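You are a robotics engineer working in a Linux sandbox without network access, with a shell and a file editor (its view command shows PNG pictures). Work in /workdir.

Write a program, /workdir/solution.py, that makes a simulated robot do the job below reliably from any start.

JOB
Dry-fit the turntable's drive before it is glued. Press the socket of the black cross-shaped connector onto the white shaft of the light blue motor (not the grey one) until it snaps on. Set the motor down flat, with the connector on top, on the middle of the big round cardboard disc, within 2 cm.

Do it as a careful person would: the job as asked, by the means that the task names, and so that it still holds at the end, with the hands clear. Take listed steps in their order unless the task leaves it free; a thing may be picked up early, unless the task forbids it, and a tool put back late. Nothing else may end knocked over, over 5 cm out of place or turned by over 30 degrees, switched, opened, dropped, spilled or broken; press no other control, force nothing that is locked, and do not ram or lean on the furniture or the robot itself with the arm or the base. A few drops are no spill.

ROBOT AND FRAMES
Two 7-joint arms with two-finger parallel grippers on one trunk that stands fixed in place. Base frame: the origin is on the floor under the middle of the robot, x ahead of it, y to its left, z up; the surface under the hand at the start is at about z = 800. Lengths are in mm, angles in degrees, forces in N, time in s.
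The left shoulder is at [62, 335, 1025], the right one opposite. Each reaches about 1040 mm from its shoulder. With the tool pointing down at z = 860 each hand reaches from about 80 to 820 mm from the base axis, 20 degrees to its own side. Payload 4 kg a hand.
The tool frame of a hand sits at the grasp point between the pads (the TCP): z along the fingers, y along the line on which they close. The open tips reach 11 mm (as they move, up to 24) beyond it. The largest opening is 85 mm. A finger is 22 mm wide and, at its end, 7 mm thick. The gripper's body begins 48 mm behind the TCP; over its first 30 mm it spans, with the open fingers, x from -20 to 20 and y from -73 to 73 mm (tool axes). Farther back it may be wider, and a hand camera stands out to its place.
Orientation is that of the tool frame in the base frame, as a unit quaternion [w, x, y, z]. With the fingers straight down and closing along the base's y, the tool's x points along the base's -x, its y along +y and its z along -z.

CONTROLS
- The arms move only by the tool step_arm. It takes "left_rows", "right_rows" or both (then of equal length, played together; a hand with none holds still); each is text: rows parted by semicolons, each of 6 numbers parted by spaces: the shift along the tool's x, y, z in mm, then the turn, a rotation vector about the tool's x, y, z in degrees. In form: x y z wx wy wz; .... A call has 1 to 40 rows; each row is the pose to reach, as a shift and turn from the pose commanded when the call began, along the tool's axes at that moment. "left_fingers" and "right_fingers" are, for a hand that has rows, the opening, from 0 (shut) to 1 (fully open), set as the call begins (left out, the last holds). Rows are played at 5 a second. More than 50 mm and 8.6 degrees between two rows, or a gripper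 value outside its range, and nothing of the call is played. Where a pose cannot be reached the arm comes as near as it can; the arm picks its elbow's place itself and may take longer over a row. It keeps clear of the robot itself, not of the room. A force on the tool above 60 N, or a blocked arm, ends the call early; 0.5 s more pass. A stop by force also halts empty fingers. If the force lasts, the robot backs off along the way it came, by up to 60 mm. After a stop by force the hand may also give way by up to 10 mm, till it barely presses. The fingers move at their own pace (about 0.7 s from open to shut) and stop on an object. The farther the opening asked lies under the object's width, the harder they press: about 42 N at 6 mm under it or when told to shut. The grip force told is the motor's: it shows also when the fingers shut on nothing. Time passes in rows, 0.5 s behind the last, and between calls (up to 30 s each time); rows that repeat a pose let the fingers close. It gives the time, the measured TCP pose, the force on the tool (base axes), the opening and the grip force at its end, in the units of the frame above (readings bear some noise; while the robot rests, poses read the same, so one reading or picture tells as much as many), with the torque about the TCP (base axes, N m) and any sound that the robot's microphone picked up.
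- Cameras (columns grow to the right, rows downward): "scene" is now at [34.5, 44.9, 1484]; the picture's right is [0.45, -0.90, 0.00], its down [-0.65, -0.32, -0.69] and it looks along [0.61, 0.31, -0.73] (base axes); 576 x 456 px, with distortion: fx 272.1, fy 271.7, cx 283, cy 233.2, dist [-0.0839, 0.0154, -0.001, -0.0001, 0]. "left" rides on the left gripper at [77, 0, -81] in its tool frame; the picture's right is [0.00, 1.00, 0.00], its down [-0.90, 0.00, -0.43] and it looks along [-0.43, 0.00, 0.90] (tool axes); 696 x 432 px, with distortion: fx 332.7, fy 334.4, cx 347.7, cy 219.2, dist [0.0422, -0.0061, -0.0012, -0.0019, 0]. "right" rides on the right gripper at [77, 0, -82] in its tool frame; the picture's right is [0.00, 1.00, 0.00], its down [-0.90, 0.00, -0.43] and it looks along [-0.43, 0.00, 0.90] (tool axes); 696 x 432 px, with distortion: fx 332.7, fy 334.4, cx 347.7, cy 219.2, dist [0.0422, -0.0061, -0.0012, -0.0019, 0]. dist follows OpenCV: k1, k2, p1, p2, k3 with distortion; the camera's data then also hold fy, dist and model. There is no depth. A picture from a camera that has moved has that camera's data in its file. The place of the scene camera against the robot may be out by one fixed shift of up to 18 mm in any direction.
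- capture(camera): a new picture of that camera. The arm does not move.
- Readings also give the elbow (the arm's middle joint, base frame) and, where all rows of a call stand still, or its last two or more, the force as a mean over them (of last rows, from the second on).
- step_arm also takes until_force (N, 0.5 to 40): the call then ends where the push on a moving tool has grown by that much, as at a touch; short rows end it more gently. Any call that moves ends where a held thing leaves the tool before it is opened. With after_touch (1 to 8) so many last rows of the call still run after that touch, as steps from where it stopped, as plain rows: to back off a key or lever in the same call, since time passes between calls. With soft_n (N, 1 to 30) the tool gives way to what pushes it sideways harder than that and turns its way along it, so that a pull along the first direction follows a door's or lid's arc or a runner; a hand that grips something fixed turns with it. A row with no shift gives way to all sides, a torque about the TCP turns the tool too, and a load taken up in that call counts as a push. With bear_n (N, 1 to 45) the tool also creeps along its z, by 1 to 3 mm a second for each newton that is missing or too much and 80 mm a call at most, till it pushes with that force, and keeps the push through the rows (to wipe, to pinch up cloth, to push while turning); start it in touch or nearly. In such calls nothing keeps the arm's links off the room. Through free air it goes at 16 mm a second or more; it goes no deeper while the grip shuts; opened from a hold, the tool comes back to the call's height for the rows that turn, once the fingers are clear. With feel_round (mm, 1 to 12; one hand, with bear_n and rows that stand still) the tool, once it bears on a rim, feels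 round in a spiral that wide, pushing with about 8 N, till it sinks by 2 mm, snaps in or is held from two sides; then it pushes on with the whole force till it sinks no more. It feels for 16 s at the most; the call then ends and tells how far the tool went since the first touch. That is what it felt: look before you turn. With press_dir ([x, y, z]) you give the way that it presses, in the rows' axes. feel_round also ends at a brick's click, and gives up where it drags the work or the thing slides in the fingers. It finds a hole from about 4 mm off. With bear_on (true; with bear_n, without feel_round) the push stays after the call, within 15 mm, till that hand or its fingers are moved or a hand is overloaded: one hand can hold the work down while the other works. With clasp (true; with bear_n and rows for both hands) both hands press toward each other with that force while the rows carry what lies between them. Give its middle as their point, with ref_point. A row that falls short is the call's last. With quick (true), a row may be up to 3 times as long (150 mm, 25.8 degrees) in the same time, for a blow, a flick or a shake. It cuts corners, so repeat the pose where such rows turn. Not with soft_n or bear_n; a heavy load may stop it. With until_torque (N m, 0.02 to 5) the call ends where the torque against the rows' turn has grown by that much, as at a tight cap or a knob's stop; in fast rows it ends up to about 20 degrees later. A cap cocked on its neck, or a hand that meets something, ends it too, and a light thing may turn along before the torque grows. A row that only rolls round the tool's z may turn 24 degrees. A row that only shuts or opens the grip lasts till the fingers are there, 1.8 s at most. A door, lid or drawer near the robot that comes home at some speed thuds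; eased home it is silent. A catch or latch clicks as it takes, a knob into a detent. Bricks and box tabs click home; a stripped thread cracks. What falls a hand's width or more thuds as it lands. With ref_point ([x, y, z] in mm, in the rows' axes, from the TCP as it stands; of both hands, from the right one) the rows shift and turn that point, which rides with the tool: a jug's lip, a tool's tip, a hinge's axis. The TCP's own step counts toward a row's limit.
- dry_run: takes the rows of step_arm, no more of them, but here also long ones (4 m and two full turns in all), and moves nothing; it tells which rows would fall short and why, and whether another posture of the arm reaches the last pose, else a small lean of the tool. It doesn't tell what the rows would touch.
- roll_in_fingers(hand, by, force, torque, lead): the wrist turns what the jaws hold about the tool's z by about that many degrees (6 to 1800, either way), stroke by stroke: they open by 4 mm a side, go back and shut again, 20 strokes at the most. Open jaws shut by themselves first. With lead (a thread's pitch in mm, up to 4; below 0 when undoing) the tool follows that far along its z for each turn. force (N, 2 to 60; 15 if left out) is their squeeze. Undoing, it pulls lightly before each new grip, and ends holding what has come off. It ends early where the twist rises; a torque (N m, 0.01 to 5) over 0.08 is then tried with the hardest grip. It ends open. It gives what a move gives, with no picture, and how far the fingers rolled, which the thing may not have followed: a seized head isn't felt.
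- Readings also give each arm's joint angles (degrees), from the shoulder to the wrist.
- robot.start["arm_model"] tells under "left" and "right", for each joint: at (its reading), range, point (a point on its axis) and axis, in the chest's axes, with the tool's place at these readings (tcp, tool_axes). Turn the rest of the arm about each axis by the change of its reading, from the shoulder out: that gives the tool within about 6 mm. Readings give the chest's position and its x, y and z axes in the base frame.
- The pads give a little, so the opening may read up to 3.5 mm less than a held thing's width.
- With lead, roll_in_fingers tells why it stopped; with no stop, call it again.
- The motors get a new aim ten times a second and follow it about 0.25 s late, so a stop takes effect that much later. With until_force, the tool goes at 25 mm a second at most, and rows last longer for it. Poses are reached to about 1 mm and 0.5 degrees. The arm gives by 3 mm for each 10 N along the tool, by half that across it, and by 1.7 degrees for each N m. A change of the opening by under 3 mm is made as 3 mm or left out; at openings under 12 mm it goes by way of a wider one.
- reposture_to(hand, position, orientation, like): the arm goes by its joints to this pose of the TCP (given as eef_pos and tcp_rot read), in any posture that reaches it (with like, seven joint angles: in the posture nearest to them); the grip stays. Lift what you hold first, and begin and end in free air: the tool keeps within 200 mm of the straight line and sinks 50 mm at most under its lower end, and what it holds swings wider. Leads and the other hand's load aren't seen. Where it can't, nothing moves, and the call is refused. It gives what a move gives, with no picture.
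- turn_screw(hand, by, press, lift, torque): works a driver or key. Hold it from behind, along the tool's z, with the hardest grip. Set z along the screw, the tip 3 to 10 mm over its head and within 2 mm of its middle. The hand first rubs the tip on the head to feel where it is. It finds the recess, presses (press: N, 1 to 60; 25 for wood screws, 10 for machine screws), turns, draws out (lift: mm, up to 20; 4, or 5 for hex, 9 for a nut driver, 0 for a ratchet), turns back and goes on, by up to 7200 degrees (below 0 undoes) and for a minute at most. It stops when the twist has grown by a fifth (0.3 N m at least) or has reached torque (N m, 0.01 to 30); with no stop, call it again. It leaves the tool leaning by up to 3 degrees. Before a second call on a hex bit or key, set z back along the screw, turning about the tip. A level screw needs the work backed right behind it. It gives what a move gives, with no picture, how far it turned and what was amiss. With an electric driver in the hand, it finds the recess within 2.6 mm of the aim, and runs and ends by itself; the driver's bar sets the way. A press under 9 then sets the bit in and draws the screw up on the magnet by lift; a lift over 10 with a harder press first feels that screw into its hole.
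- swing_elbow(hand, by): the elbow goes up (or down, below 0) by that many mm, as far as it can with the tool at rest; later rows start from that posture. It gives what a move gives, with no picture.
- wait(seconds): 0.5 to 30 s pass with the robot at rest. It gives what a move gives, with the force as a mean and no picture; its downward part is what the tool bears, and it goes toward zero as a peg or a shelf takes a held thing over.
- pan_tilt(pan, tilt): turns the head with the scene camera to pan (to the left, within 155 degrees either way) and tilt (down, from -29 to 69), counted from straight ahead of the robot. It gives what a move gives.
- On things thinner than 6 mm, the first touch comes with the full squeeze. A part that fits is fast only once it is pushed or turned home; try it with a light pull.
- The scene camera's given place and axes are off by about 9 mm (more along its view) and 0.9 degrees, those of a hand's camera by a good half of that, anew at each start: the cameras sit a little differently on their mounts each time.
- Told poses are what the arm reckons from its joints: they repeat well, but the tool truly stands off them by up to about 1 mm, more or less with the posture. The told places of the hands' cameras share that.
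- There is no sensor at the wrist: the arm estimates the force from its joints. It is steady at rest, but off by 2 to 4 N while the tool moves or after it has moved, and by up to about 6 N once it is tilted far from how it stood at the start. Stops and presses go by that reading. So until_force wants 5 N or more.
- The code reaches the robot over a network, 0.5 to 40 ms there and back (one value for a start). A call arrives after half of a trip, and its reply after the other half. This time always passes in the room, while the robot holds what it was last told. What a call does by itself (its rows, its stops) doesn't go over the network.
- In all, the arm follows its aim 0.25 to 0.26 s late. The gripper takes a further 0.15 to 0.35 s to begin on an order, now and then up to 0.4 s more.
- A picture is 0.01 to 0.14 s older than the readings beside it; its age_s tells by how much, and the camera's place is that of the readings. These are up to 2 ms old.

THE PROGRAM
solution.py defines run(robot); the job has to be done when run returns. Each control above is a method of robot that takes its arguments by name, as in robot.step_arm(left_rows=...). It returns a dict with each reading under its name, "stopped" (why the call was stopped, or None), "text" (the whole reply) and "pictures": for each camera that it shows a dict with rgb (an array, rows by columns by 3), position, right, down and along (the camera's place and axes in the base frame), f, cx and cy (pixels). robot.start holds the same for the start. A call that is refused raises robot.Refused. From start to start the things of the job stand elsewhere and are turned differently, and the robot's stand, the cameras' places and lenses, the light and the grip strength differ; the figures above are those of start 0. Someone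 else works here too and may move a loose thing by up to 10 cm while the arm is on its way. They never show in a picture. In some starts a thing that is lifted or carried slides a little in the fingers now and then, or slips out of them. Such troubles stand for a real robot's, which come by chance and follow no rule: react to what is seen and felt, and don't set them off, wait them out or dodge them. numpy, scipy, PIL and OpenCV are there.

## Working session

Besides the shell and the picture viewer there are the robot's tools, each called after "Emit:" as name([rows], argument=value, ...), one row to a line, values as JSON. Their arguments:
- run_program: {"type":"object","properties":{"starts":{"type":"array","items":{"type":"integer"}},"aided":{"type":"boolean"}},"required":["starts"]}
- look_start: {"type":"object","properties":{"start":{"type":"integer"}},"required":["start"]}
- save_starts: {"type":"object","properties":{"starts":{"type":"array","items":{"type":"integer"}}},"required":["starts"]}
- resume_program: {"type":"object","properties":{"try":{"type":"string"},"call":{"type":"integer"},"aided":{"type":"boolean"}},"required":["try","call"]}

Start 0 reads:
time_s: 0.0
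left_eef_pos: [523.9, 441.7, 1021.0]
left_tcp_rot: [0.0, 0.0, 1.0, 0.0]
left_force: [0.0, 0.0, 0.0]
left_ft_torque: [0.0, 0.0, 0.0]
left_opening: 85.3
left_grip_force: 0.1
left_joint angles: [21.6, 32.2, 60.0, 81.7, -27.8, 81.8, -141.7]
left_elbow: [275.8, 253.9, 1378.2]
right_eef_pos: [448.3, -101.7, 1074.3]
right_tcp_rot: [0.0, 0.0, 1.0, 0.0]
right_force: [0.0, 0.0, 0.0]
right_ft_torque: [0.0, 0.0, 0.0]
right_opening: 85.3
right_grip_force: 0.1
right_joint angles: [14.7, 21.0, -23.5, 77.2, 8.3, 83.5, 142.3]
right_elbow: [205.0, -298.0, 1418.0]
chest position: [-0.1, 0.1, 1024.8]
chest axes: [[1.0, -0.0002, 0.0], [0.0002, 1.0, 0.0], [0.0, 0.0, 1.0]]
head pan, tilt: [26.5, 46.7]
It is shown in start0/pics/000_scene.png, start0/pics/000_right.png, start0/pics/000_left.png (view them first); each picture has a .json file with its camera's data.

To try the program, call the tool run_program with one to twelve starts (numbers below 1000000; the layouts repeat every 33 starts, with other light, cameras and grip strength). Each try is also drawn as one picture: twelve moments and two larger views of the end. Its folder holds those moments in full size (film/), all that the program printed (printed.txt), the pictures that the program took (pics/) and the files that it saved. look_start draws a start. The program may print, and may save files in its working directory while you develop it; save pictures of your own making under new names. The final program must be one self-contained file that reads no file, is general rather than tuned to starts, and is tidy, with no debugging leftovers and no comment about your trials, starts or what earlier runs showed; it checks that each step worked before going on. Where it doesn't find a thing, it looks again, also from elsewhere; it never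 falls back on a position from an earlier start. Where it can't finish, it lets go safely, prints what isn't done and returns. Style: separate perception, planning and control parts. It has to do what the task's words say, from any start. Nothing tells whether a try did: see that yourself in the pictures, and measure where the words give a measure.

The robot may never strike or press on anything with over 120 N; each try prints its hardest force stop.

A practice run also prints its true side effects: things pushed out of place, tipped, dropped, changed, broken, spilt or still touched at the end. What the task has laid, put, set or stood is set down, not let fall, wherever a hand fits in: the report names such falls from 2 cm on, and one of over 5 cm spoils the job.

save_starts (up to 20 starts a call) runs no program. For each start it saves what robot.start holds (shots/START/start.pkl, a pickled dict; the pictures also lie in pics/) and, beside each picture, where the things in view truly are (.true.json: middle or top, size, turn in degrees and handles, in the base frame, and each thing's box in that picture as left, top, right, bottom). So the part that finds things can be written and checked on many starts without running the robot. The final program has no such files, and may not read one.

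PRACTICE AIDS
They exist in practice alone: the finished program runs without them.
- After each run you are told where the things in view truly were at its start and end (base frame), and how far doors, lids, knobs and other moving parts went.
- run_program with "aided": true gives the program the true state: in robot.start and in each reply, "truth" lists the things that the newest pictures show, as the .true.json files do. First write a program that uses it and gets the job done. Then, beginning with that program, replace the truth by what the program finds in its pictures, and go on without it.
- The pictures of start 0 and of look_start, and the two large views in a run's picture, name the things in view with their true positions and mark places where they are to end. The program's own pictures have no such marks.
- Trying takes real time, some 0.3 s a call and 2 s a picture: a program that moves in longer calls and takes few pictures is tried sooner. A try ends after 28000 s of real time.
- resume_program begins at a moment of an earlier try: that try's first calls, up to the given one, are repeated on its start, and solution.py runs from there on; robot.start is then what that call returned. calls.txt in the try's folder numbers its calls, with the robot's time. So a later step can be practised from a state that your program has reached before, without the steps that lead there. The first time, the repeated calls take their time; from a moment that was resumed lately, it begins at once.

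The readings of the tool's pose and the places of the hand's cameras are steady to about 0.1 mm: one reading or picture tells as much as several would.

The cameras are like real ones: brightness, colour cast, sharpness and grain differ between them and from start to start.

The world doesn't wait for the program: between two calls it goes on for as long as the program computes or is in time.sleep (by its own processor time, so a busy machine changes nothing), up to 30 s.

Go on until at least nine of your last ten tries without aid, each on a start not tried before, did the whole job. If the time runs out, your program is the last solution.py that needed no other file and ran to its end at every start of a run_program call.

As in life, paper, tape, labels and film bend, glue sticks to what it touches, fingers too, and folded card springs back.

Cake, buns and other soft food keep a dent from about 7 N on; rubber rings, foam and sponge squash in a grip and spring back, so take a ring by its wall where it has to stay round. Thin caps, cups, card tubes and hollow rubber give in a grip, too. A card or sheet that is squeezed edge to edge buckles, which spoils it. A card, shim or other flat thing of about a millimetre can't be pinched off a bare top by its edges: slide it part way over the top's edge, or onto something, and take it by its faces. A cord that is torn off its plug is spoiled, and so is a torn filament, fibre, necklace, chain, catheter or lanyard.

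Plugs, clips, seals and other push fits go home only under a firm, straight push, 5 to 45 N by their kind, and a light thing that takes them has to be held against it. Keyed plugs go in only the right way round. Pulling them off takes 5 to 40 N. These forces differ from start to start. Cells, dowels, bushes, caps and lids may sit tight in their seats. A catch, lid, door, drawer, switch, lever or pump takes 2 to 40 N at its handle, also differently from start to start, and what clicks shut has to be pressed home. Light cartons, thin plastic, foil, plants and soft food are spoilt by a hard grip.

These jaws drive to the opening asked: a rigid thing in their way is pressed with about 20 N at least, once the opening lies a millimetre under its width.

```bash
cd /workdir; ls -laR . | head -50; cat start0/pics/*.json; nproc; free -g; python3 -c "import cv2, scipy, numpy; print(cv2.__version__, scipy.__version__, numpy.__version__)"
```

```text
.:
total 16
drwxr-xr-x  4 agent agent 4096 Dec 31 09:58 .
drwxr-xr-x 22 root  root  4096 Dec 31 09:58 ..
drwxr-xr-x  2 agent agent 4096 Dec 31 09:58 pics
drwxr-xr-x  3 agent agent 4096 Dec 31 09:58 start0

./pics:
total 8
drwxr-xr-x 2 agent agent 4096 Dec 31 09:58 .
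drwxr-xr-x 4 agent agent 4096 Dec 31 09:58 ..

./start0:
total 12
drwxr-xr-x 3 agent agent 4096 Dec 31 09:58 .
drwxr-xr-x 4 agent agent 4096 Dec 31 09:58 ..
drwxr-xr-x 2 agent agent 4096 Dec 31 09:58 pics

./start0/pics:
total 1216
drwxr-xr-x 2 agent agent   4096 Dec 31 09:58 .
drwxr-xr-x 3 agent agent   4096 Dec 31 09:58 ..
-rw-r--r-- 1 agent agent    273 Jan  1  1970 000_left.json
-rw-r--r-- 1 agent agent 435759 Jan  1  1970 000_left.png
-rw-r--r-- 1 agent agent    274 Jan  1  1970 000_right.json
-rw-r--r-- 1 agent agent 415678 Jan  1  1970 000_right.png
-rw-r--r-- 1 agent agent    272 Jan  1  1970 000_scene.json
-rw-r--r-- 1 agent agent 367240 Jan  1  1970 000_scene.png
{"position": [446.9, 441.7, 1101.9], "right": [-0.0016, 1.0, 0.0002], "down": [0.9022, 0.0013, 0.4313], "along": [0.4313, 0.0008, -0.9022], "f": 332.7, "cx": 347.7, "cy": 219.2, "fy": 334.4, "dist": [0.0422, -0.0061, -0.0012, -0.0019, 0], "model": "radial", "age_s": 0.046}{"position": [371.1, -101.4, 1155.8], "right": [-0.0009, 1.0, -0.0002], "down": [0.9024, 0.0009, 0.4309], "along": [0.4309, 0.0001, -0.9024], "f": 332.7, "cx": 347.7, "cy": 219.2, "fy": 334.4, "dist": [0.0422, -0.0061, -0.0012, -0.0019, 0], "model": "radial", "age_s": 0.03}{"position": [34.5, 44.9, 1484.0], "right": [0.4453, -0.8954, 0.0], "down": [-0.6517, -0.3241, -0.6857], "along": [0.614, 0.3053, -0.7279], "f": 272.1, "cx": 283.0, "cy": 233.2, "fy": 271.7, "dist": [-0.0839, 0.0154, -0.001, -0.0001, 0], "model": "radial", "age_s": 0.027}2
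               total        used        free      shared  buff/cache   available
Mem:               3           0           3           0           0           3
Swap:              0           0           0
4.12.0 1.16.1 2.3.5
```

View /workdir/start0/pics/000_scene.png

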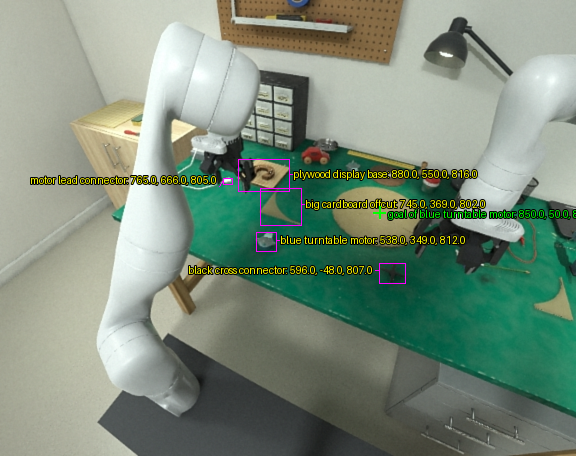

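View /workdir/start0/pics/000_right.png

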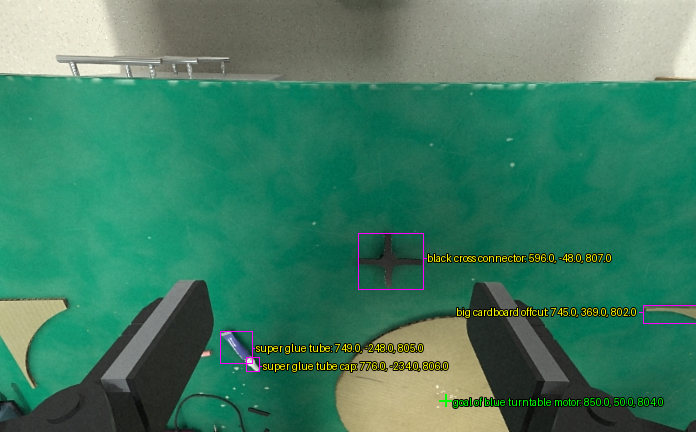

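View /workdir/start0/pics/000_left.png

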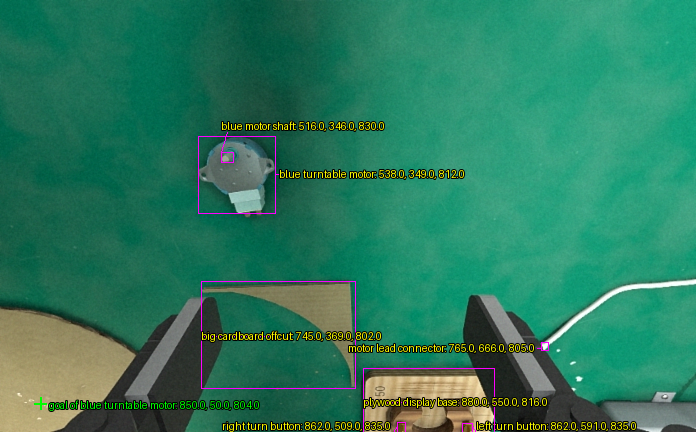

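Emit:
save_starts(starts=[0,1,2,3,4,5,6,7,8,9,10,11,12,13,14,15,16,17,18,19])

```text
shots/0: start.pkl, pics/000_scene.true.json, pics/000_right.true.json, pics/000_left.true.json
shots/1: start.pkl, pics/000_scene.true.json, pics/000_right.true.json, pics/000_left.true.json
shots/2: start.pkl, pics/000_scene.true.json, pics/000_right.true.json, pics/000_left.true.json
shots/3: start.pkl, pics/000_scene.true.json, pics/000_right.true.json, pics/000_left.true.json
shots/4: start.pkl, pics/000_scene.true.json, pics/000_right.true.json, pics/000_left.true.json
shots/5: start.pkl, pics/000_scene.true.json, pics/000_right.true.json, pics/000_left.true.json
shots/6: start.pkl, pics/000_scene.true.json, pics/000_right.true.json, pics/000_left.true.json
shots/7: start.pkl, pics/000_scene.true.json, pics/000_right.true.json, pics/000_left.true.json
shots/8: start.pkl, pics/000_scene.true.json, pics/000_right.true.json, pics/000_left.true.json
shots/9: start.pkl, pics/000_scene.true.json, pics/000_right.true.json, pics/000_left.true.json
shots/10: start.pkl, pics/000_scene.true.json, pics/000_right.true.json, pics/000_left.true.json
shots/11: start.pkl, pics/000_scene.true.json, pics/000_right.true.json, pics/000_left.true.json
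shots/12: start.pkl, pics/000_scene.true.json, pics/000_right.true.json, pics/000_left.true.json
shots/13: start.pkl, pics/000_scene.true.json, pics/000_right.true.json, pics/000_left.true.json
shots/14: start.pkl, pics/000_scene.true.json, pics/000_right.true.json, pics/000_left.true.json
shots/15: start.pkl, pics/000_scene.true.json, pics/000_right.true.json, pics/000_left.true.json
shots/16: start.pkl, pics/000_scene.true.json, pics/000_right.true.json, pics/000_left.true.json
shots/17: start.pkl, pics/000_scene.true.json, pics/000_right.true.json, pics/000_left.true.json
shots/18: start.pkl, pics/000_scene.true.json, pics/000_right.true.json, pics/000_left.true.json
shots/19: start.pkl, pics/000_scene.true.json, pics/000_right.true.json, pics/000_left.true.json
```

```bash
cd /workdir; ls -R shots | head -40; cat shots/0/pics/*scene*.true.json
```

```text
shots:
0
1
10
11
12
13
14
15
16
17
18
19
2
3
4
5
6
7
8
9

shots/0:
pics
start.pkl

shots/0/pics:
000_left.json
000_left.png
000_left.true.json
000_right.json
000_right.png
000_right.true.json
000_scene.json
000_scene.png
000_scene.true.json

shots/1:
pics
start.pkl
{"time_s": 0.0, "things": [{"name": "blue motor shaft", "centre": [516.0, 346.0, 830.0], "moves": "turns", "axis": [0.0, 0.0, 1.0], "pivot": [516.0, 346.0, 820.0], "now": 0.0, "shut_open": [0.0, 360.0]}, {"name": "blue turntable motor", "centre": [538.0, 349.0, 812.0], "size": [65.0, 66.0, 25.0], "yaw": 8.0, "tilt": 0, "foot_top_z": [800.0, 825.0], "box": [256, 232, 276, 251]}, {"name": "cardboard disc middle", "top": [850.0, 50.0, 804.0], "size": [100.0, 100.0], "yaw": -90.0}, {"name": "big cardboard offcut", "centre": [745.0, 369.0, 802.0], "size": [160.0, 160.0, 4.0], "yaw": -88.0, "tilt": 0, "foot_top_z": [800.0, 804.0], "box": [260, 188, 301, 225]},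 {"name": "black cross connector", "centre": [596.0, -48.0, 807.0], "size": [77.0, 77.0, 14.0], "yaw": -90.0, "tilt": 0, "foot_top_z": [800.0, 813.0], "box": [379, 263, 405, 283]}, {"name": "right turn button", "centre": [862.0, 509.0, 835.0], "moves": "turns", "axis": [0.0, 0.0, 1.0], "pivot": [866.0, 509.0, 833.0], "now": -0.0, "shut_open": [0.0, 90.0]}, {"name": "motor lead connector", "centre": [765.0, 666.0, 805.0], "size": [10.0, 24.0, 36.0], "yaw": -32.0, "tilt": 90, "foot_top_z": [800.0, 810.0], "box": [223, 178, 232, 184]}, {"name": "left turn button", "centre": [862.0, 591.0, 835.0], "moves": "turns", "axis": [0.0, 0.0, -1.0], "pivot": [866.0, 591.0, 833.0], "now": 0.0, "shut_open": [0.0, 90.0]}, {"name": "super glue tube", "centre": [749.0, -248.0, 805.0], "size": [17.0, 11.0, 76.0], "yaw": 118.0, "tilt": 89, "foot_top_z": [798.0, 813.0]}, {"name": "plywood display base", "centre": [880.0, 550.0, 816.0], "size": [170.0, 170.0, 33.0], "yaw": 180.0, "tilt": 0, "foot_top_z": [800.0, 833.0], "box": [238, 159, 289, 191]}, {"name": "super glue tube cap", "centre": [776.0, -234.0, 806.0], "size": [10.0, 9.0, 24.0], "yaw": 118.0, "tilt": 89, "foot_top_z": [801.0, 811.0]}]}
```

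Emit:
save_starts(starts=[20,21,22,23,24,25,26,27,28,29,30,31,32])

```text
shots/20: start.pkl, pics/000_scene.true.json, pics/000_right.true.json, pics/000_left.true.json
shots/21: start.pkl, pics/000_scene.true.json, pics/000_right.true.json, pics/000_left.true.json
shots/22: start.pkl, pics/000_scene.true.json, pics/000_right.true.json, pics/000_left.true.json
shots/23: start.pkl, pics/000_scene.true.json, pics/000_right.true.json, pics/000_left.true.json
shots/24: start.pkl, pics/000_scene.true.json, pics/000_right.true.json, pics/000_left.true.json
shots/25: start.pkl, pics/000_scene.true.json, pics/000_right.true.json, pics/000_left.true.json
shots/26: start.pkl, pics/000_scene.true.json, pics/000_right.true.json, pics/000_left.true.json
shots/27: start.pkl, pics/000_scene.true.json, pics/000_right.true.json, pics/000_left.true.json
shots/28: start.pkl, pics/000_scene.true.json, pics/000_right.true.json, pics/000_left.true.json
shots/29: start.pkl, pics/000_scene.true.json, pics/000_right.true.json, pics/000_left.true.json
shots/30: start.pkl, pics/000_scene.true.json, pics/000_right.true.json, pics/000_left.true.json
shots/31: start.pkl, pics/000_scene.true.json, pics/000_right.true.json, pics/000_left.true.json
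shots/32: start.pkl, pics/000_scene.true.json, pics/000_right.true.json, pics/000_left.true.json
```

```bash
cd /workdir; cat > show.py <<'E'
import json,pickle,glob,sys
for s in range(33):
    T={}
    try: st=pickle.load(open(f'shots/{s}/start.pkl','rb'))
    except: continue
    for c in ['scene','left','right']:
        for t in json.load(open(f'shots/{s}/pics/000_{c}.true.json'))['things']:
            T.setdefault(t['name'],t).setdefault('cams',[]).append(c[0] if 'box' in t else c[0].upper())
    print(s,'L',st['left_eef_pos'],'R',st['right_eef_pos'],st['head pan, tilt'] if 'head pan, tilt' in st else '', st['chest position'])
    for n,t in T.items():
        if s==0 or any(k in n for k in ['motor','cross','disc']) and 'lead' not in n:
            print('    ',n,t.get('centre',t.get('top')),t.get('size'),t.get('yaw'),t.get('tilt'),t.get('foot_top_z'),''.join(t['cams']))
E
python3 show.py; python3 -c "
import pickle
st=pickle.load(open('/workdir/shots/0/start.pkl','rb'))
for k,v in st.items():
    if k!='pictures': print(k,':',v)
for k,v in st['pictures'].items(): print(k,{a:b for a,b in v.items() if a!='rgb'})
"
```

```text
0 L [523.9, 441.7, 1021.0] R [448.3, -101.7, 1074.3] [26.5, 46.7] [-0.1, 0.1, 1024.8]
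     blue motor shaft [516.0, 346.0, 830.0] None None None None SlR
     blue turntable motor [538.0, 349.0, 812.0] [65.0, 66.0, 25.0] 8.0 0 [800.0, 825.0] slR
     cardboard disc middle [850.0, 50.0, 804.0] [100.0, 100.0] -90.0 None None SLR
     big cardboard offcut [745.0, 369.0, 802.0] [160.0, 160.0, 4.0] -88.0 0 [800.0, 804.0] slr
     black cross connector [596.0, -48.0, 807.0] [77.0, 77.0, 14.0] -90.0 0 [800.0, 813.0] sLr
     right turn button [862.0, 509.0, 835.0] None None None None SlR
     motor lead connector [765.0, 666.0, 805.0] [10.0, 24.0, 36.0] -32.0 90 [800.0, 810.0] slR
     left turn button [862.0, 591.0, 835.0] None None None None SlR
     super glue tube [749.0, -248.0, 805.0] [17.0, 11.0, 76.0] 118.0 89 [798.0, 813.0] SLr
     plywood display base [880.0, 550.0, 816.0] [170.0, 170.0, 33.0] 180.0 0 [800.0, 833.0] slR
     super glue tube cap [776.0, -234.0, 806.0] [10.0, 9.0, 24.0] 118.0 89 [801.0, 811.0] SLr
1 L [444.2, 313.8, 1076.9] R [526.7, -131.8, 1009.2] [4.0, 49.6] [-0.1, 0.0, 1024.8]
     blue motor shaft [441.0, 258.0, 830.0] None None None None SlR
     blue turntable motor [421.0, 250.0, 812.0] [65.0, 66.0, 25.0] -160.0 0 [800.0, 825.0] slR
     cardboard disc middle [800.0, 50.0, 804.0] [100.0, 100.0] -90.0 None None SLR
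     black cross connector [546.0, -48.0, 807.0] [77.0, 77.0, 14.0] -90.0 0 [800.0, 813.0] slr
     cardboard disc [799.0, 50.0, 804.0] [332.0, 329.0, 8.0] -90.0 0 [800.0, 808.0] slr
2 L [428.1, 169.4, 1074.0] R [435.4, -149.0, 1062.9] [1.3, 58.7] [-0.2, 0.0, 1024.7]
     blue motor shaft [445.0, 48.0, 830.0] None None None None Slr
     blue turntable motor [458.0, 66.0, 812.0] [65.0, 66.0, 25.0] 54.0 0 [800.0, 825.0] slr
     cardboard disc middle [800.0, 0.0, 804.0] [100.0, 100.0] -90.0 None None SLR
     black cross connector [546.0, -98.0, 807.0] [77.0, 77.0, 14.0] -90.0 0 [800.0, 813.0] slr
3 L [427.6, 169.0, 1068.9] R [483.3, -249.4, 1004.6] [-4.1, 55.8] [-0.0, -0.1, 1024.8]
     blue motor shaft [528.0, 43.0, 830.0] None None None None Slr
     blue turntable motor [507.0, 38.0, 812.0] [65.0, 66.0, 25.0] -167.0 0 [800.0, 825.0] slr
     cardboard disc middle [800.0, -50.0, 804.0] [100.0, 100.0] -90.0 None None SLR
     black cross connector [546.0, -148.0, 807.0] [77.0, 77.0, 14.0] -90.0 0 [800.0, 813.0] slr
     cardboard disc [799.0, -49.0, 804.0] [332.0, 329.0, 8.0] -90.0 0 [800.0, 808.0] slr
4 L [478.4, 257.6, 1028.7] R [524.5, -140.4, 1018.8] [5.6, 56.8] [0.0, -0.0, 1024.7]
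     blue motor shaft [494.0, 151.0, 830.0] None None None None SlR
     blue turntable motor [513.0, 162.0, 812.0] [65.0, 66.0, 25.0] 29.0 0 [800.0, 825.0] slr
     cardboard disc middle [800.0, -50.0, 804.0] [100.0, 100.0] -90.0 None None SLR
     black cross connector [546.0, -148.0, 807.0] [77.0, 77.0, 14.0] -90.0 0 [800.0, 813.0] sLr
     cardboard disc [799.0, -50.0, 804.0] [332.0, 329.0, 8.0] -90.0 0 [800.0, 808.0] slr
5 L [485.9, 244.1, 1074.3] R [399.3, -228.4, 1096.4] [18.0, 55.0] [0.0, -0.0, 1024.8]
     blue motor shaft [475.0, 13.0, 830.0] None None None None Slr
     blue turntable motor [492.0, 28.0, 812.0] [65.0, 66.0, 25.0] 42.0 0 [800.0, 825.0] slr
     cardboard disc middle [800.0, 0.0, 804.0] [100.0, 100.0] -90.0 None None SLR
     black cross connector [546.0, -98.0, 807.0] [77.0, 77.0, 14.0] -90.0 0 [800.0, 813.0] slr
6 L [497.7, 218.1, 1046.5] R [447.8, -102.7, 1074.4] [1.9, 50.4] [0.1, 0.0, 1024.8]
     blue motor shaft [519.0, 183.0, 830.0] None None None None Slr
     blue turntable motor [504.0, 167.0, 812.0] [65.0, 66.0, 25.0] -134.0 0 [800.0, 825.0] slr
     cardboard disc middle [800.0, 0.0, 804.0] [100.0, 100.0] -90.0 None None SLR
     black cross connector [546.0, -98.0, 807.0] [77.0, 77.0, 14.0] -90.0 0 [800.0, 813.0] slr
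     cardboard disc [799.0, 0.0, 804.0] [332.0, 329.0, 8.0] -90.0 0 [800.0, 808.0] slr
7 L [455.1, 298.0, 1094.0] R [500.7, -211.4, 1055.5] [13.6, 59.7] [-0.0, 0.1, 1024.5]
     blue motor shaft [446.0, 193.0, 830.0] None None None None SlR
     blue turntable motor [426.0, 184.0, 812.0] [65.0, 66.0, 25.0] -157.0 0 [800.0, 825.0] slR
     cardboard disc middle [750.0, -50.0, 804.0] [100.0, 100.0] -90.0 None None SLR
     black cross connector [496.0, -148.0, 807.0] [77.0, 77.0, 14.0] -90.0 0 [800.0, 813.0] sLr
     cardboard disc [749.0, -50.0, 804.0] [332.0, 329.0, 8.0] -90.0 0 [800.0, 808.0] slr
8 L [510.0, 364.7, 1021.0] R [373.3, -47.5, 1066.0] [10.3, 52.5] [-0.0, -0.2, 1024.9]
     blue motor shaft [458.0, 299.0, 830.0] None None None None Slr
     blue turntable motor [444.0, 282.0, 812.0] [65.0, 66.0, 25.0] -129.0 0 [800.0, 825.0] slr
     cardboard disc middle [800.0, 0.0, 804.0] [100.0, 100.0] -90.0 None None SLR
     black cross connector [546.0, -98.0, 807.0] [77.0, 77.0, 14.0] -90.0 0 [800.0, 813.0] sLr
9 L [520.8, 155.3, 1005.0] R [496.7, -221.2, 1031.3] [-1.5, 46.1] [0.1, 0.1, 1024.8]
     blue motor shaft [401.0, -56.0, 830.0] None None None None SLr
     blue turntable motor [410.0, -36.0, 812.0] [65.0, 66.0, 25.0] 65.0 0 [800.0, 825.0] slr
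     cardboard disc middle [800.0, 0.0, 804.0] [100.0, 100.0] -90.0 None None SLR
     black cross connector [546.0, -98.0, 807.0] [77.0, 77.0, 14.0] -90.0 0 [800.0, 813.0] slr
     cardboard disc [799.0, 0.0, 804.0] [332.0, 329.0, 8.0] -90.0 0 [800.0, 808.0] slr
10 L [437.2, 142.8, 1103.2] R [480.5, -254.2, 1079.5] [-25.9, 49.6] [-0.0, 0.1, 1024.8]
     blue motor shaft [480.0, 29.0, 830.0] None None None None Slr
     blue turntable motor [491.0, 10.0, 812.0] [65.0, 66.0, 25.0] -60.0 0 [800.0, 825.0] slr
     cardboard disc middle [800.0, -50.0, 804.0] [100.0, 100.0] -90.0 None None SLR
     black cross connector [546.0, -148.0, 807.0] [77.0, 77.0, 14.0] -90.0 0 [800.0, 813.0] slr
11 L [491.6, 232.2, 1052.7] R [418.1, -192.2, 1077.3] [3.2, 51.5] [0.1, -0.0, 1025.0]
     blue motor shaft [372.0, 133.0, 830.0] None None None None SLr
     blue turntable motor [381.0, 113.0, 812.0] [65.0, 66.0, 25.0] -66.0 0 [800.0, 825.0] slr
     cardboard disc middle [750.0, -50.0, 804.0] [100.0, 100.0] -90.0 None None SLR
     black cross connector [496.0, -148.0, 807.0] [77.0, 77.0, 14.0] -90.0 0 [800.0, 813.0] sLr
12 L [463.6, 284.1, 1021.4] R [525.1, -142.0, 1002.5] [1.3, 41.8] [-0.0, -0.1, 1024.8]
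     blue motor shaft [585.0, 301.0, 830.0] None None None None SlR
     blue turntable motor [581.0, 279.0, 812.0] [65.0, 66.0, 25.0] -102.0 0 [800.0, 825.0] slR
     cardboard disc middle [850.0, 0.0, 804.0] [100.0, 100.0] -90.0 None None SLR
     black cross connector [596.0, -98.0, 807.0] [77.0, 77.0, 14.0] -90.0 0 [800.0, 813.0] slr
     cardboard disc [849.0, 0.0, 804.0] [332.0, 329.0, 8.0] -90.0 0 [800.0, 808.0] slr
13 L [436.1, 148.1, 1081.5] R [505.8, -199.4, 1055.3] [-19.2, 57.0] [-0.1, 0.1, 1024.6]
     blue motor shaft [427.0, 27.0, 830.0] None None None None Slr
     blue turntable motor [433.0, 6.0, 812.0] [65.0, 66.0, 25.0] -76.0 0 [800.0, 825.0] slr
     cardboard disc middle [750.0, 0.0, 804.0] [100.0, 100.0] -90.0 None None SLR
     black cross connector [496.0, -98.0, 807.0] [77.0, 77.0, 14.0] -90.0 0 [800.0, 813.0] slr
     cardboard disc [749.0, 0.0, 804.0] [332.0, 329.0, 8.0] -90.0 0 [800.0, 808.0] slr
14 L [432.8, 153.4, 1055.2] R [424.0, -177.9, 1068.9] [-14.9, 54.2] [-0.2, -0.0, 1024.8]
     blue motor shaft [471.0, 51.0, 830.0] None None None None Slr
     blue turntable motor [457.0, 34.0, 812.0] [65.0, 66.0, 25.0] -127.0 0 [800.0, 825.0] slr
     cardboard disc middle [750.0, 0.0, 804.0] [100.0, 100.0] -90.0 None None SLR
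     black cross connector [496.0, -98.0, 807.0] [77.0, 77.0, 14.0] -90.0 0 [800.0, 813.0] slr
     cardboard disc [749.0, 0.0, 804.0] [332.0, 329.0, 8.0] -90.0 0 [800.0, 808.0] slr
15 L [508.9, 191.9, 1035.8] R [425.6, -174.3, 1060.1] [16.1, 50.8] [-0.0, -0.0, 1024.8]
     blue motor shaft [439.0, 73.0, 830.0] None None None None Slr
     blue turntable motor [445.0, 94.0, 812.0] [65.0, 66.0, 25.0] 73.0 0 [800.0, 825.0] slr
     cardboard disc middle [800.0, 0.0, 804.0] [100.0, 100.0] -90.0 None None SLR
     black cross connector [546.0, -98.0, 807.0] [77.0, 77.0, 14.0] -90.0 0 [800.0, 813.0] slr
     cardboard disc [799.0, 1.0, 804.0] [332.0, 329.0, 8.0] -90.0 0 [800.0, 808.0] slr
16 L [413.7, 353.1, 1074.8] R [375.6, -21.3, 1110.0] [27.1, 40.1] [-0.0, -0.0, 1024.9]
     blue motor shaft [437.0, 315.0, 830.0] None None None None Slr
     blue turntable motor [416.0, 322.0, 812.0] [65.0, 66.0, 25.0] 161.0 0 [800.0, 825.0] slr
     cardboard disc middle [750.0, 0.0, 804.0] [100.0, 100.0] -90.0 None None SLR
     black cross connector [496.0, -98.0, 807.0] [77.0, 77.0, 14.0] -90.0 0 [800.0, 813.0] sLr
17 L [491.1, 233.4, 1023.0] R [480.6, -254.4, 1005.4] [-21.3, 46.3] [0.1, -0.2, 1024.7]
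     blue turntable motor [377.0, 58.0, 812.0] [65.0, 66.0, 25.0] 11.0 0 [800.0, 825.0] slR
     cardboard disc middle [800.0, -50.0, 804.0] [100.0, 100.0] -90.0 None None SLR
     black cross connector [546.0, -148.0, 807.0] [77.0, 77.0, 14.0] -90.0 0 [800.0, 813.0] sLr
     cardboard disc [799.0, -49.0, 804.0] [332.0, 329.0, 8.0] -90.0 0 [800.0, 808.0] slr
18 L [441.8, 315.7, 1050.1] R [373.1, -49.4, 1028.0] [21.6, 48.7] [-0.0, -0.1, 1024.7]
     blue motor shaft [443.0, 312.0, 830.0] None None None None SlR
     blue turntable motor [422.0, 315.0, 812.0] [65.0, 66.0, 25.0] 172.0 0 [800.0, 825.0] slr
     cardboard disc middle [800.0, 50.0, 804.0] [100.0, 100.0] -90.0 None None SLR
     black cross connector [546.0, -48.0, 807.0] [77.0, 77.0, 14.0] -90.0 0 [800.0, 813.0] slr
19 L [511.4, 183.9, 1000.8] R [432.3, -157.6, 1109.7] [19.3, 44.7] [-0.2, 0.1, 1024.9]
     blue motor shaft [446.0, 99.0, 830.0] None None None None Slr
     blue turntable motor [429.0, 85.0, 812.0] [65.0, 66.0, 25.0] -140.0 0 [800.0, 825.0] slr
     cardboard disc middle [800.0, 0.0, 804.0] [100.0, 100.0] -90.0 None None SLR
     black cross connector [546.0, -98.0, 807.0] [77.0, 77.0, 14.0] -90.0 0 [800.0, 813.0] slr
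     cardboard disc [799.0, 1.0, 804.0] [332.0, 329.0, 8.0] -90.0 0 [800.0, 808.0] slr
20 L [506.6, 198.6, 1053.8] R [517.8, -347.5, 1026.7] [1.0, 42.8] [-0.0, -0.0, 1024.8]
     blue motor shaft [466.0, -17.0, 830.0] None None None None SlR
     blue turntable motor [466.0, 5.0, 812.0] [65.0, 66.0, 25.0] 90.0 0 [800.0, 825.0] slR
     cardboard disc middle [750.0, -50.0, 804.0] [100.0, 100.0] -90.0 None None SLR
     black cross connector [496.0, -148.0, 807.0] [77.0, 77.0, 14.0] -90.0 0 [800.0, 813.0] slr
     cardboard disc [749.0, -50.0, 804.0] [332.0, 329.0, 8.0] -90.0 0 [800.0, 808.0] slr
21 L [425.6, 174.6, 1066.1] R [464.2, -282.8, 1062.8] [8.4, 47.3] [-0.0, 0.1, 1024.7]
     blue motor shaft [532.0, -17.0, 830.0] None None None None Slr
     blue turntable motor [530.0, 4.0, 812.0] [65.0, 66.0, 25.0] 95.0 0 [800.0, 825.0] slr
     cardboard disc middle [800.0, -50.0, 804.0] [100.0, 100.0] -90.0 None None SLR
     black cross connector [546.0, -148.0, 807.0] [77.0, 77.0, 14.0] -90.0 0 [800.0, 813.0] slr
22 L [404.1, 219.4, 1105.5] R [444.1, -119.6, 1052.2] [19.8, 44.2] [-0.0, 0.0, 1024.8]
     blue motor shaft [542.0, 140.0, 830.0] None None None None Slr
     blue turntable motor [564.0, 138.0, 812.0] [65.0, 66.0, 25.0] -5.0 0 [800.0, 825.0] slr
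     cardboard disc middle [800.0, 0.0, 804.0] [100.0, 100.0] -90.0 None None SLR
     black cross connector [546.0, -98.0, 807.0] [77.0, 77.0, 14.0] -90.0 0 [800.0, 813.0] slr
23 L [444.6, 313.4, 1092.0] R [373.2, -53.4, 1047.0] [23.8, 57.6] [-0.0, 0.0, 1024.7]
     blue motor shaft [622.0, 326.0, 830.0] None None None None Slr
     blue turntable motor [601.0, 331.0, 812.0] [65.0, 66.0, 25.0] 167.0 0 [800.0, 825.0] slr
     cardboard disc middle [850.0, 0.0, 804.0] [100.0, 100.0] -90.0 None None SLR
     black cross connector [596.0, -98.0, 807.0] [77.0, 77.0, 14.0] -90.0 0 [800.0, 813.0] slr
24 L [437.0, 143.6, 1082.9] R [482.2, -251.4, 1053.8] [-21.9, 51.6] [-0.1, 0.1, 1024.8]
     blue motor shaft [547.0, 41.0, 830.0] None None None None Slr
     blue turntable motor [525.0, 43.0, 812.0] [65.0, 66.0, 25.0] 175.0 0 [800.0, 825.0] slr
     cardboard disc middle [800.0, 0.0, 804.0] [100.0, 100.0] -90.0 None None SLR
     black cross connector [546.0, -98.0, 807.0] [77.0, 77.0, 14.0] -90.0 0 [800.0, 813.0] slr
25 L [417.3, 193.4, 1105.9] R [414.0, -200.1, 1105.0] [-13.5, 51.7] [0.1, -0.1, 1024.8]
     blue motor shaft [416.0, 121.0, 830.0] None None None None Slr
     blue turntable motor [438.0, 124.0, 812.0] [65.0, 66.0, 25.0] 8.0 0 [800.0, 825.0] slr
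     cardboard disc middle [750.0, -50.0, 804.0] [100.0, 100.0] -90.0 None None SLR
     black cross connector [496.0, -148.0, 807.0] [77.0, 77.0, 14.0] -90.0 0 [800.0, 813.0] slr
26 L [509.3, 422.8, 1013.0] R [376.1, -9.8, 1096.9] [28.9, 43.6] [-0.0, 0.1, 1024.7]
     blue motor shaft [470.0, 340.0, 830.0] None None None None Slr
     blue turntable motor [452.0, 352.0, 812.0] [65.0, 66.0, 25.0] 147.0 0 [800.0, 825.0] slr
     cardboard disc middle [800.0, 50.0, 804.0] [100.0, 100.0] -90.0 None None SLR
     black cross connector [546.0, -48.0, 807.0] [77.0, 77.0, 14.0] -90.0 0 [800.0, 813.0] sLr
27 L [491.9, 388.6, 1054.5] R [372.6, -50.0, 1055.3] [21.2, 48.4] [0.0, -0.0, 1024.8]
     blue motor shaft [568.0, 216.0, 830.0] None None None None Slr
     blue turntable motor [548.0, 225.0, 812.0] [65.0, 66.0, 25.0] 154.0 0 [800.0, 825.0] slr
     cardboard disc middle [850.0, 50.0, 804.0] [100.0, 100.0] -90.0 None None SLR
     black cross connector [596.0, -48.0, 807.0] [77.0, 77.0, 14.0] -90.0 0 [800.0, 813.0] sLr
28 L [433.9, 152.1, 1062.4] R [411.0, -206.0, 1093.9] [2.3, 44.4] [0.0, -0.0, 1024.9]
     blue motor shaft [488.0, -5.0, 830.0] None None None None Slr
     blue turntable motor [466.0, -8.0, 812.0] [65.0, 66.0, 25.0] -173.0 0 [800.0, 825.0] slr
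     cardboard disc middle [800.0, 0.0, 804.0] [100.0, 100.0] -90.0 None None SLR
     black cross connector [546.0, -98.0, 807.0] [77.0, 77.0, 14.0] -90.0 0 [800.0, 813.0] slr
29 L [466.0, 279.2, 1053.8] R [513.8, -180.1, 1030.2] [-2.7, 40.8] [-0.0, -0.0, 1024.8]
     blue motor shaft [479.0, 88.0, 830.0] None None None None Slr
     blue turntable motor [491.0, 106.0, 812.0] [65.0, 66.0, 25.0] 56.0 0 [800.0, 825.0] slr
     cardboard disc middle [750.0, 50.0, 804.0] [100.0, 100.0] -90.0 None None SLR
     black cross connector [496.0, -48.0, 807.0] [77.0, 77.0, 14.0] -90.0 0 [800.0, 813.0] slr
     cardboard disc [749.0, 50.0, 804.0] [332.0, 329.0, 8.0] -90.0 0 [800.0, 808.0] slr
30 L [465.3, 342.9, 1011.0] R [527.1, -132.5, 1013.5] [25.2, 47.6] [-0.0, -0.1, 1024.9]
     blue motor shaft [492.0, 296.0, 830.0] None None None None SlR
     blue turntable motor [470.0, 296.0, 812.0] [65.0, 66.0, 25.0] -178.0 0 [800.0, 825.0] slR
     cardboard disc middle [750.0, 0.0, 804.0] [100.0, 100.0] -90.0 None None SLR
     black cross connector [496.0, -98.0, 807.0] [77.0, 77.0, 14.0] -90.0 0 [800.0, 813.0] sLr
     cardboard disc [749.0, 0.0, 804.0] [332.0, 329.0, 8.0] -90.0 0 [800.0, 808.0] slr
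31 L [495.1, 222.9, 1036.6] R [510.2, -185.5, 1044.5] [-16.0, 55.6] [0.0, 0.0, 1024.9]
     blue motor shaft [485.0, 191.0, 830.0] None None None None SlR
     blue turntable motor [482.0, 169.0, 812.0] [65.0, 66.0, 25.0] -100.0 0 [800.0, 825.0] slR
     cardboard disc middle [800.0, -100.0, 804.0] [100.0, 100.0] -90.0 None None SLR
     black cross connector [546.0, -198.0, 807.0] [77.0, 77.0, 14.0] -90.0 0 [800.0, 813.0] sLr
     cardboard disc [799.0, -100.0, 804.0] [332.0, 329.0, 8.0] -90.0 0 [800.0, 808.0] slr
32 L [481.1, 253.1, 1026.7] R [481.3, -252.9, 1058.5] [5.4, 55.4] [-0.1, -0.2, 1024.9]
     blue motor shaft [398.0, 36.0, 830.0] None None None None SlR
     blue turntable motor [396.0, 57.0, 812.0] [65.0, 66.0, 25.0] 96.0 0 [800.0, 825.0] slr
     cardboard disc middle [800.0, 0.0, 804.0] [100.0, 100.0] -90.0 None None SLR
     black cross connector [546.0, -98.0, 807.0] [77.0, 77.0, 14.0] -90.0 0 [800.0, 813.0] slr
stopped : None
text : time_s: 0.0
left_eef_pos: [523.9, 441.7, 1021.0]
left_tcp_rot: [0.0, 0.0, 1.0, 0.0]
left_force: [0.0, 0.0, 0.0]
left_ft_torque: [0.0, 0.0, 0.0]
left_opening: 85.3
left_grip_force: 0.1
left_joint angles: [21.6, 32.2, 60.0, 81.7, -27.8, 81.8, -141.7]
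left_elbow: [275.8, 253.9, 1378.2]
right_eef_pos: [448.3, -101.7, 1074.3]
right_tcp_rot: [0.0, 0.0, 1.0, 0.0]
right_force: [0.0, 0.0, 0.0]
right_ft_torque: [0.0, 0.0, 0.0]
right_opening: 85.3
right_grip_force: 0.1
right_joint angles: [14.7, 21.0, -23.5, 77.2, 8.3, 83.5, 142.3]
right_elbow: [205.0, -298.0, 1418.0]
chest position: [-0.1, 0.1, 1024.8]
chest axes: [[1.0, -0.0002, 0.0], [0.0002, 1.0, 0.0], [0.0, 0.0, 1.0]]
head pan, tilt: [26.5, 46.7]
time_s : 0.0
left_eef_pos : [523.9, 441.7, 1021.0]
left_tcp_rot : [0.0, 0.0, 1.0, 0.0]
left_force : [0.0, 0.0, 0.0]
left_ft_torque : [0.0, 0.0, 0.0]
left_opening : 85.3
left_grip_force : 0.1
left_joint angles : [21.6, 32.2, 60.0, 81.7, -27.8, 81.8, -141.7]
left_elbow : [275.8, 253.9, 1378.2]
right_eef_pos : [448.3, -101.7, 1074.3]
right_tcp_rot : [0.0, 0.0, 1.0, 0.0]
right_force : [0.0, 0.0, 0.0]
right_ft_torque : [0.0, 0.0, 0.0]
right_opening : 85.3
right_grip_force : 0.1
right_joint angles : [14.7, 21.0, -23.5, 77.2, 8.3, 83.5, 142.3]
right_elbow : [205.0, -298.0, 1418.0]
chest position : [-0.1, 0.1, 1024.8]
chest axes : [[1.0, -0.0002, 0.0], [0.0002, 1.0, 0.0], [0.0, 0.0, 1.0]]
head pan, tilt : [26.5, 46.7]
arm_model : {'left': {'at': [21.6, 32.23, 59.96, 81.66, -27.79, 81.83, -141.72], 'range': [[-175.0, 175.0], [-126.0, 126.0], [-175.0, 175.0], [2.0, 145.0], [-175.0, 175.0], [-117.0, 117.0], [-175.0, 175.0]], 'point': [[60.0, 330.0, -128.4], [62.0, 335.0, 0.0], [168.6, 299.6, 178.0], [276.1, 253.6, 353.0], [441.2, 376.9, 320.6], [523.6, 441.7, 305.6], [523.8, 441.7, 138.1]], 'axis': [[0.0, 0.0, -1.0], [0.3681, 0.9298, 0.0], [0.4958, -0.1963, 0.8459], [-0.4966, 0.735, 0.4617], [0.7768, 0.6137, -0.1415], [-0.6199, 0.7847, 0.0001], [0.0004, 0.0005, -1.0]], 'slides': [False, False, False, False, False, False, False], 'tcp': [523.8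, 441.8, -3.9], 'tool_axes': [[-1.0, -0.0006, -0.0004], [-0.0006, 1.0, 0.0005], [0.0004, 0.0005, -1.0]]}, 'right': {'at': [14.67, 21.01, -23.48, 77.17, 8.26, 83.47, 142.31], 'range': [[-175.0, 175.0], [-126.0, 126.0], [-175.0, 175.0], [2.0, 145.0], [-175.0, 175.0], [-117.0, 117.0], [-175.0, 175.0]], 'point': [[60.0, -330.0, -128.4], [61.4, -335.2, 0.0], [136.0, -322.3, 196.4], [205.2, -298.1, 393.7], [365.3, -166.5, 371.0], [448.4, -102.0, 358.9], [448.3, -101.8, 191.5]], 'axis': [[0.0, 0.0, 1.0], [-0.2532, 0.9674, 0.0], [-0.3469, -0.0908, -0.9335], [-0.5921, 0.7931, 0.1429], [-0.7862, -0.6074, 0.1134], [-0.6113, 0.7914, 0.0001], [-0.0001, -0.0003, 1.0]], 'slides': [False, False, False, False, False, False, False], 'tcp': [448.4, -101.8, 49.4], 'tool_axes': [[-1.0, 0.0, -0.0001], [0.0, 1.0, 0.0003], [0.0001, 0.0003, -1.0]]}}
scene {'position': array([  34.5,   44.9, 1484. ]), 'right': array([ 0.4453, -0.8954,  0.    ]), 'down': array([-0.6517, -0.3241, -0.6857]), 'along': array([ 0.614 ,  0.3053, -0.7279]), 'f': 272.1, 'cx': 283.0, 'cy': 233.2, 'fy': 271.7, 'dist': array([-0.0839,  0.0154, -0.001 , -0.0001,  0.    ]), 'model': 'radial', 'age_s': 0.027}
right {'position': array([ 371.1, -101.4, 1155.8]), 'right': array([-9.e-04,  1.e+00, -2.e-04]), 'down': array([9.024e-01, 9.000e-04, 4.309e-01]), 'along': array([ 4.309e-01,  1.000e-04, -9.024e-01]), 'f': 332.7, 'cx': 347.7, 'cy': 219.2, 'fy': 334.4, 'dist': array([ 0.0422, -0.0061, -0.0012, -0.0019,  0.    ]), 'model': 'radial', 'age_s': 0.03}
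left {'position': array([ 446.9,  441.7, 1101.9]), 'right': array([-1.6e-03,  1.0e+00,  2.0e-04]), 'down': array([0.9022, 0.0013, 0.4313]), 'along': array([ 4.313e-01,  8.000e-04, -9.022e-01]), 'f': 332.7, 'cx': 347.7, 'cy': 219.2, 'fy': 334.4, 'dist': array([ 0.0422, -0.0061, -0.0012, -0.0019,  0.    ]), 'model': 'radial', 'age_s': 0.046}
```

```bash
cd /workdir; mkdir -p v; cat > mont.py <<'E'
import pickle,cv2,numpy as np,sys
def mont(ims,cols):
    h,w=ims[0].shape[:2]
    while len(ims)%cols: ims.append(np.zeros_like(ims[0]))
    return np.vstack([np.hstack(ims[i:i+cols]) for i in range(0,len(ims),cols)])
if __name__=='__main__':
    cam=sys.argv[1]; ss=[int(a) for a in sys.argv[2:]]
    ims=[]
    for s in ss:
        im=pickle.load(open(f'shots/{s}/start.pkl','rb'))['pictures'][cam]['rgb'][:,:,::-1].copy()
        cv2.putText(im,str(s),(5,20),0,0.7,(0,0,255),2); ims.append(im)
    cv2.imwrite('v/m.png',mont(ims,3))
E
python3 mont.py scene 1 2 3 4 5 6 7 8 9; python3 - <<'E'
import json,collections
N=collections.defaultdict(list)
for s in range(33):
    seen=set()
    for c in ['scene','left','right']:
        for t in json.load(open(f'/workdir/shots/{s}/pics/000_{c}.true.json'))['things']:
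            if t['name'] not in seen: N[t['name']].append((s,t.get('centre'))); seen.add(t['name'])
for n,v in N.items(): print(n,len(v),v[:4])
E
```

```text
blue motor shaft 32 [(0, [516.0, 346.0, 830.0]), (1, [441.0, 258.0, 830.0]), (2, [445.0, 48.0, 830.0]), (3, [528.0, 43.0, 830.0])]
blue turntable motor 33 [(0, [538.0, 349.0, 812.0]), (1, [421.0, 250.0, 812.0]), (2, [458.0, 66.0, 812.0]), (3, [507.0, 38.0, 812.0])]
cardboard disc middle 33 [(0, None), (1, None), (2, None), (3, None)]
big cardboard offcut 33 [(0, [745.0, 369.0, 802.0]), (1, [695.0, 369.0, 802.0]), (2, [695.0, 319.0, 802.0]), (3, [695.0, 269.0, 802.0])]
black cross connector 33 [(0, [596.0, -48.0, 807.0]), (1, [546.0, -48.0, 807.0]), (2, [546.0, -98.0, 807.0]), (3, [546.0, -148.0, 807.0])]
right turn button 10 [(0, [862.0, 509.0, 835.0]), (4, [812.0, 409.0, 835.0]), (7, [762.0, 409.0, 835.0]), (8, [812.0, 459.0, 835.0])]
motor lead connector 7 [(0, [765.0, 666.0, 805.0]), (4, [715.0, 566.0, 805.0]), (7, [665.0, 566.0, 805.0]), (8, [715.0, 616.0, 805.0])]
left turn button 3 [(0, [862.0, 591.0, 835.0]), (7, [762.0, 491.0, 835.0]), (26, [812.0, 591.0, 835.0])]
super glue tube 28 [(0, [749.0, -248.0, 805.0]), (1, [699.0, -248.0, 805.0]), (2, [699.0, -298.0, 805.0]), (3, [699.0, -348.0, 805.0])]
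plywood display base 6 [(0, [880.0, 550.0, 816.0]), (8, [830.0, 500.0, 816.0]), (11, [780.0, 450.0, 816.0]), (26, [830.0, 550.0, 816.0])]
super glue tube cap 23 [(0, [776.0, -234.0, 806.0]), (1, [726.0, -234.0, 806.0]), (2, [726.0, -284.0, 806.0]), (3, [726.0, -334.0, 806.0])]
pencil 16 [(1, [725.0, -375.0, 804.0]), (3, [725.0, -475.0, 804.0]), (4, [725.0, -475.0, 804.0]), (7, [675.0, -475.0, 804.0])]
middle black plastic scrap 13 [(1, [835.0, -238.0, 801.0]), (3, [835.0, -338.0, 801.0]), (4, [835.0, -338.0, 801.0]), (7, [785.0, -338.0, 801.0])]
cardboard disc 16 [(1, [799.0, 50.0, 804.0]), (3, [799.0, -49.0, 804.0]), (4, [799.0, -50.0, 804.0]), (6, [799.0, 0.0, 804.0])]
long black plastic scrap 5 [(1, [905.0, -242.0, 801.0]), (13, [855.0, -292.0, 801.0]), (20, [855.0, -342.0, 801.0]), (29, [855.0, -242.0, 801.0])]
small cardboard offcut 4 [(20, [641.0, -609.0, 802.0]), (24, [691.0, -559.0, 802.0]), (29, [641.0, -509.0, 802.0]), (32, [691.0, -559.0, 802.0])]
black test lead 2 [(20, [864.0, -393.0, 803.0]), (29, [864.0, -293.0, 803.0])]
black test probe 2 [(20, [866.0, -412.0, 806.0]), (29, [866.0, -312.0, 806.0])]
multimeter dial 1 [(20, [879.0, -480.0, 833.0])]
multimeter 1 [(20, [878.0, -480.0, 814.0])]
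```

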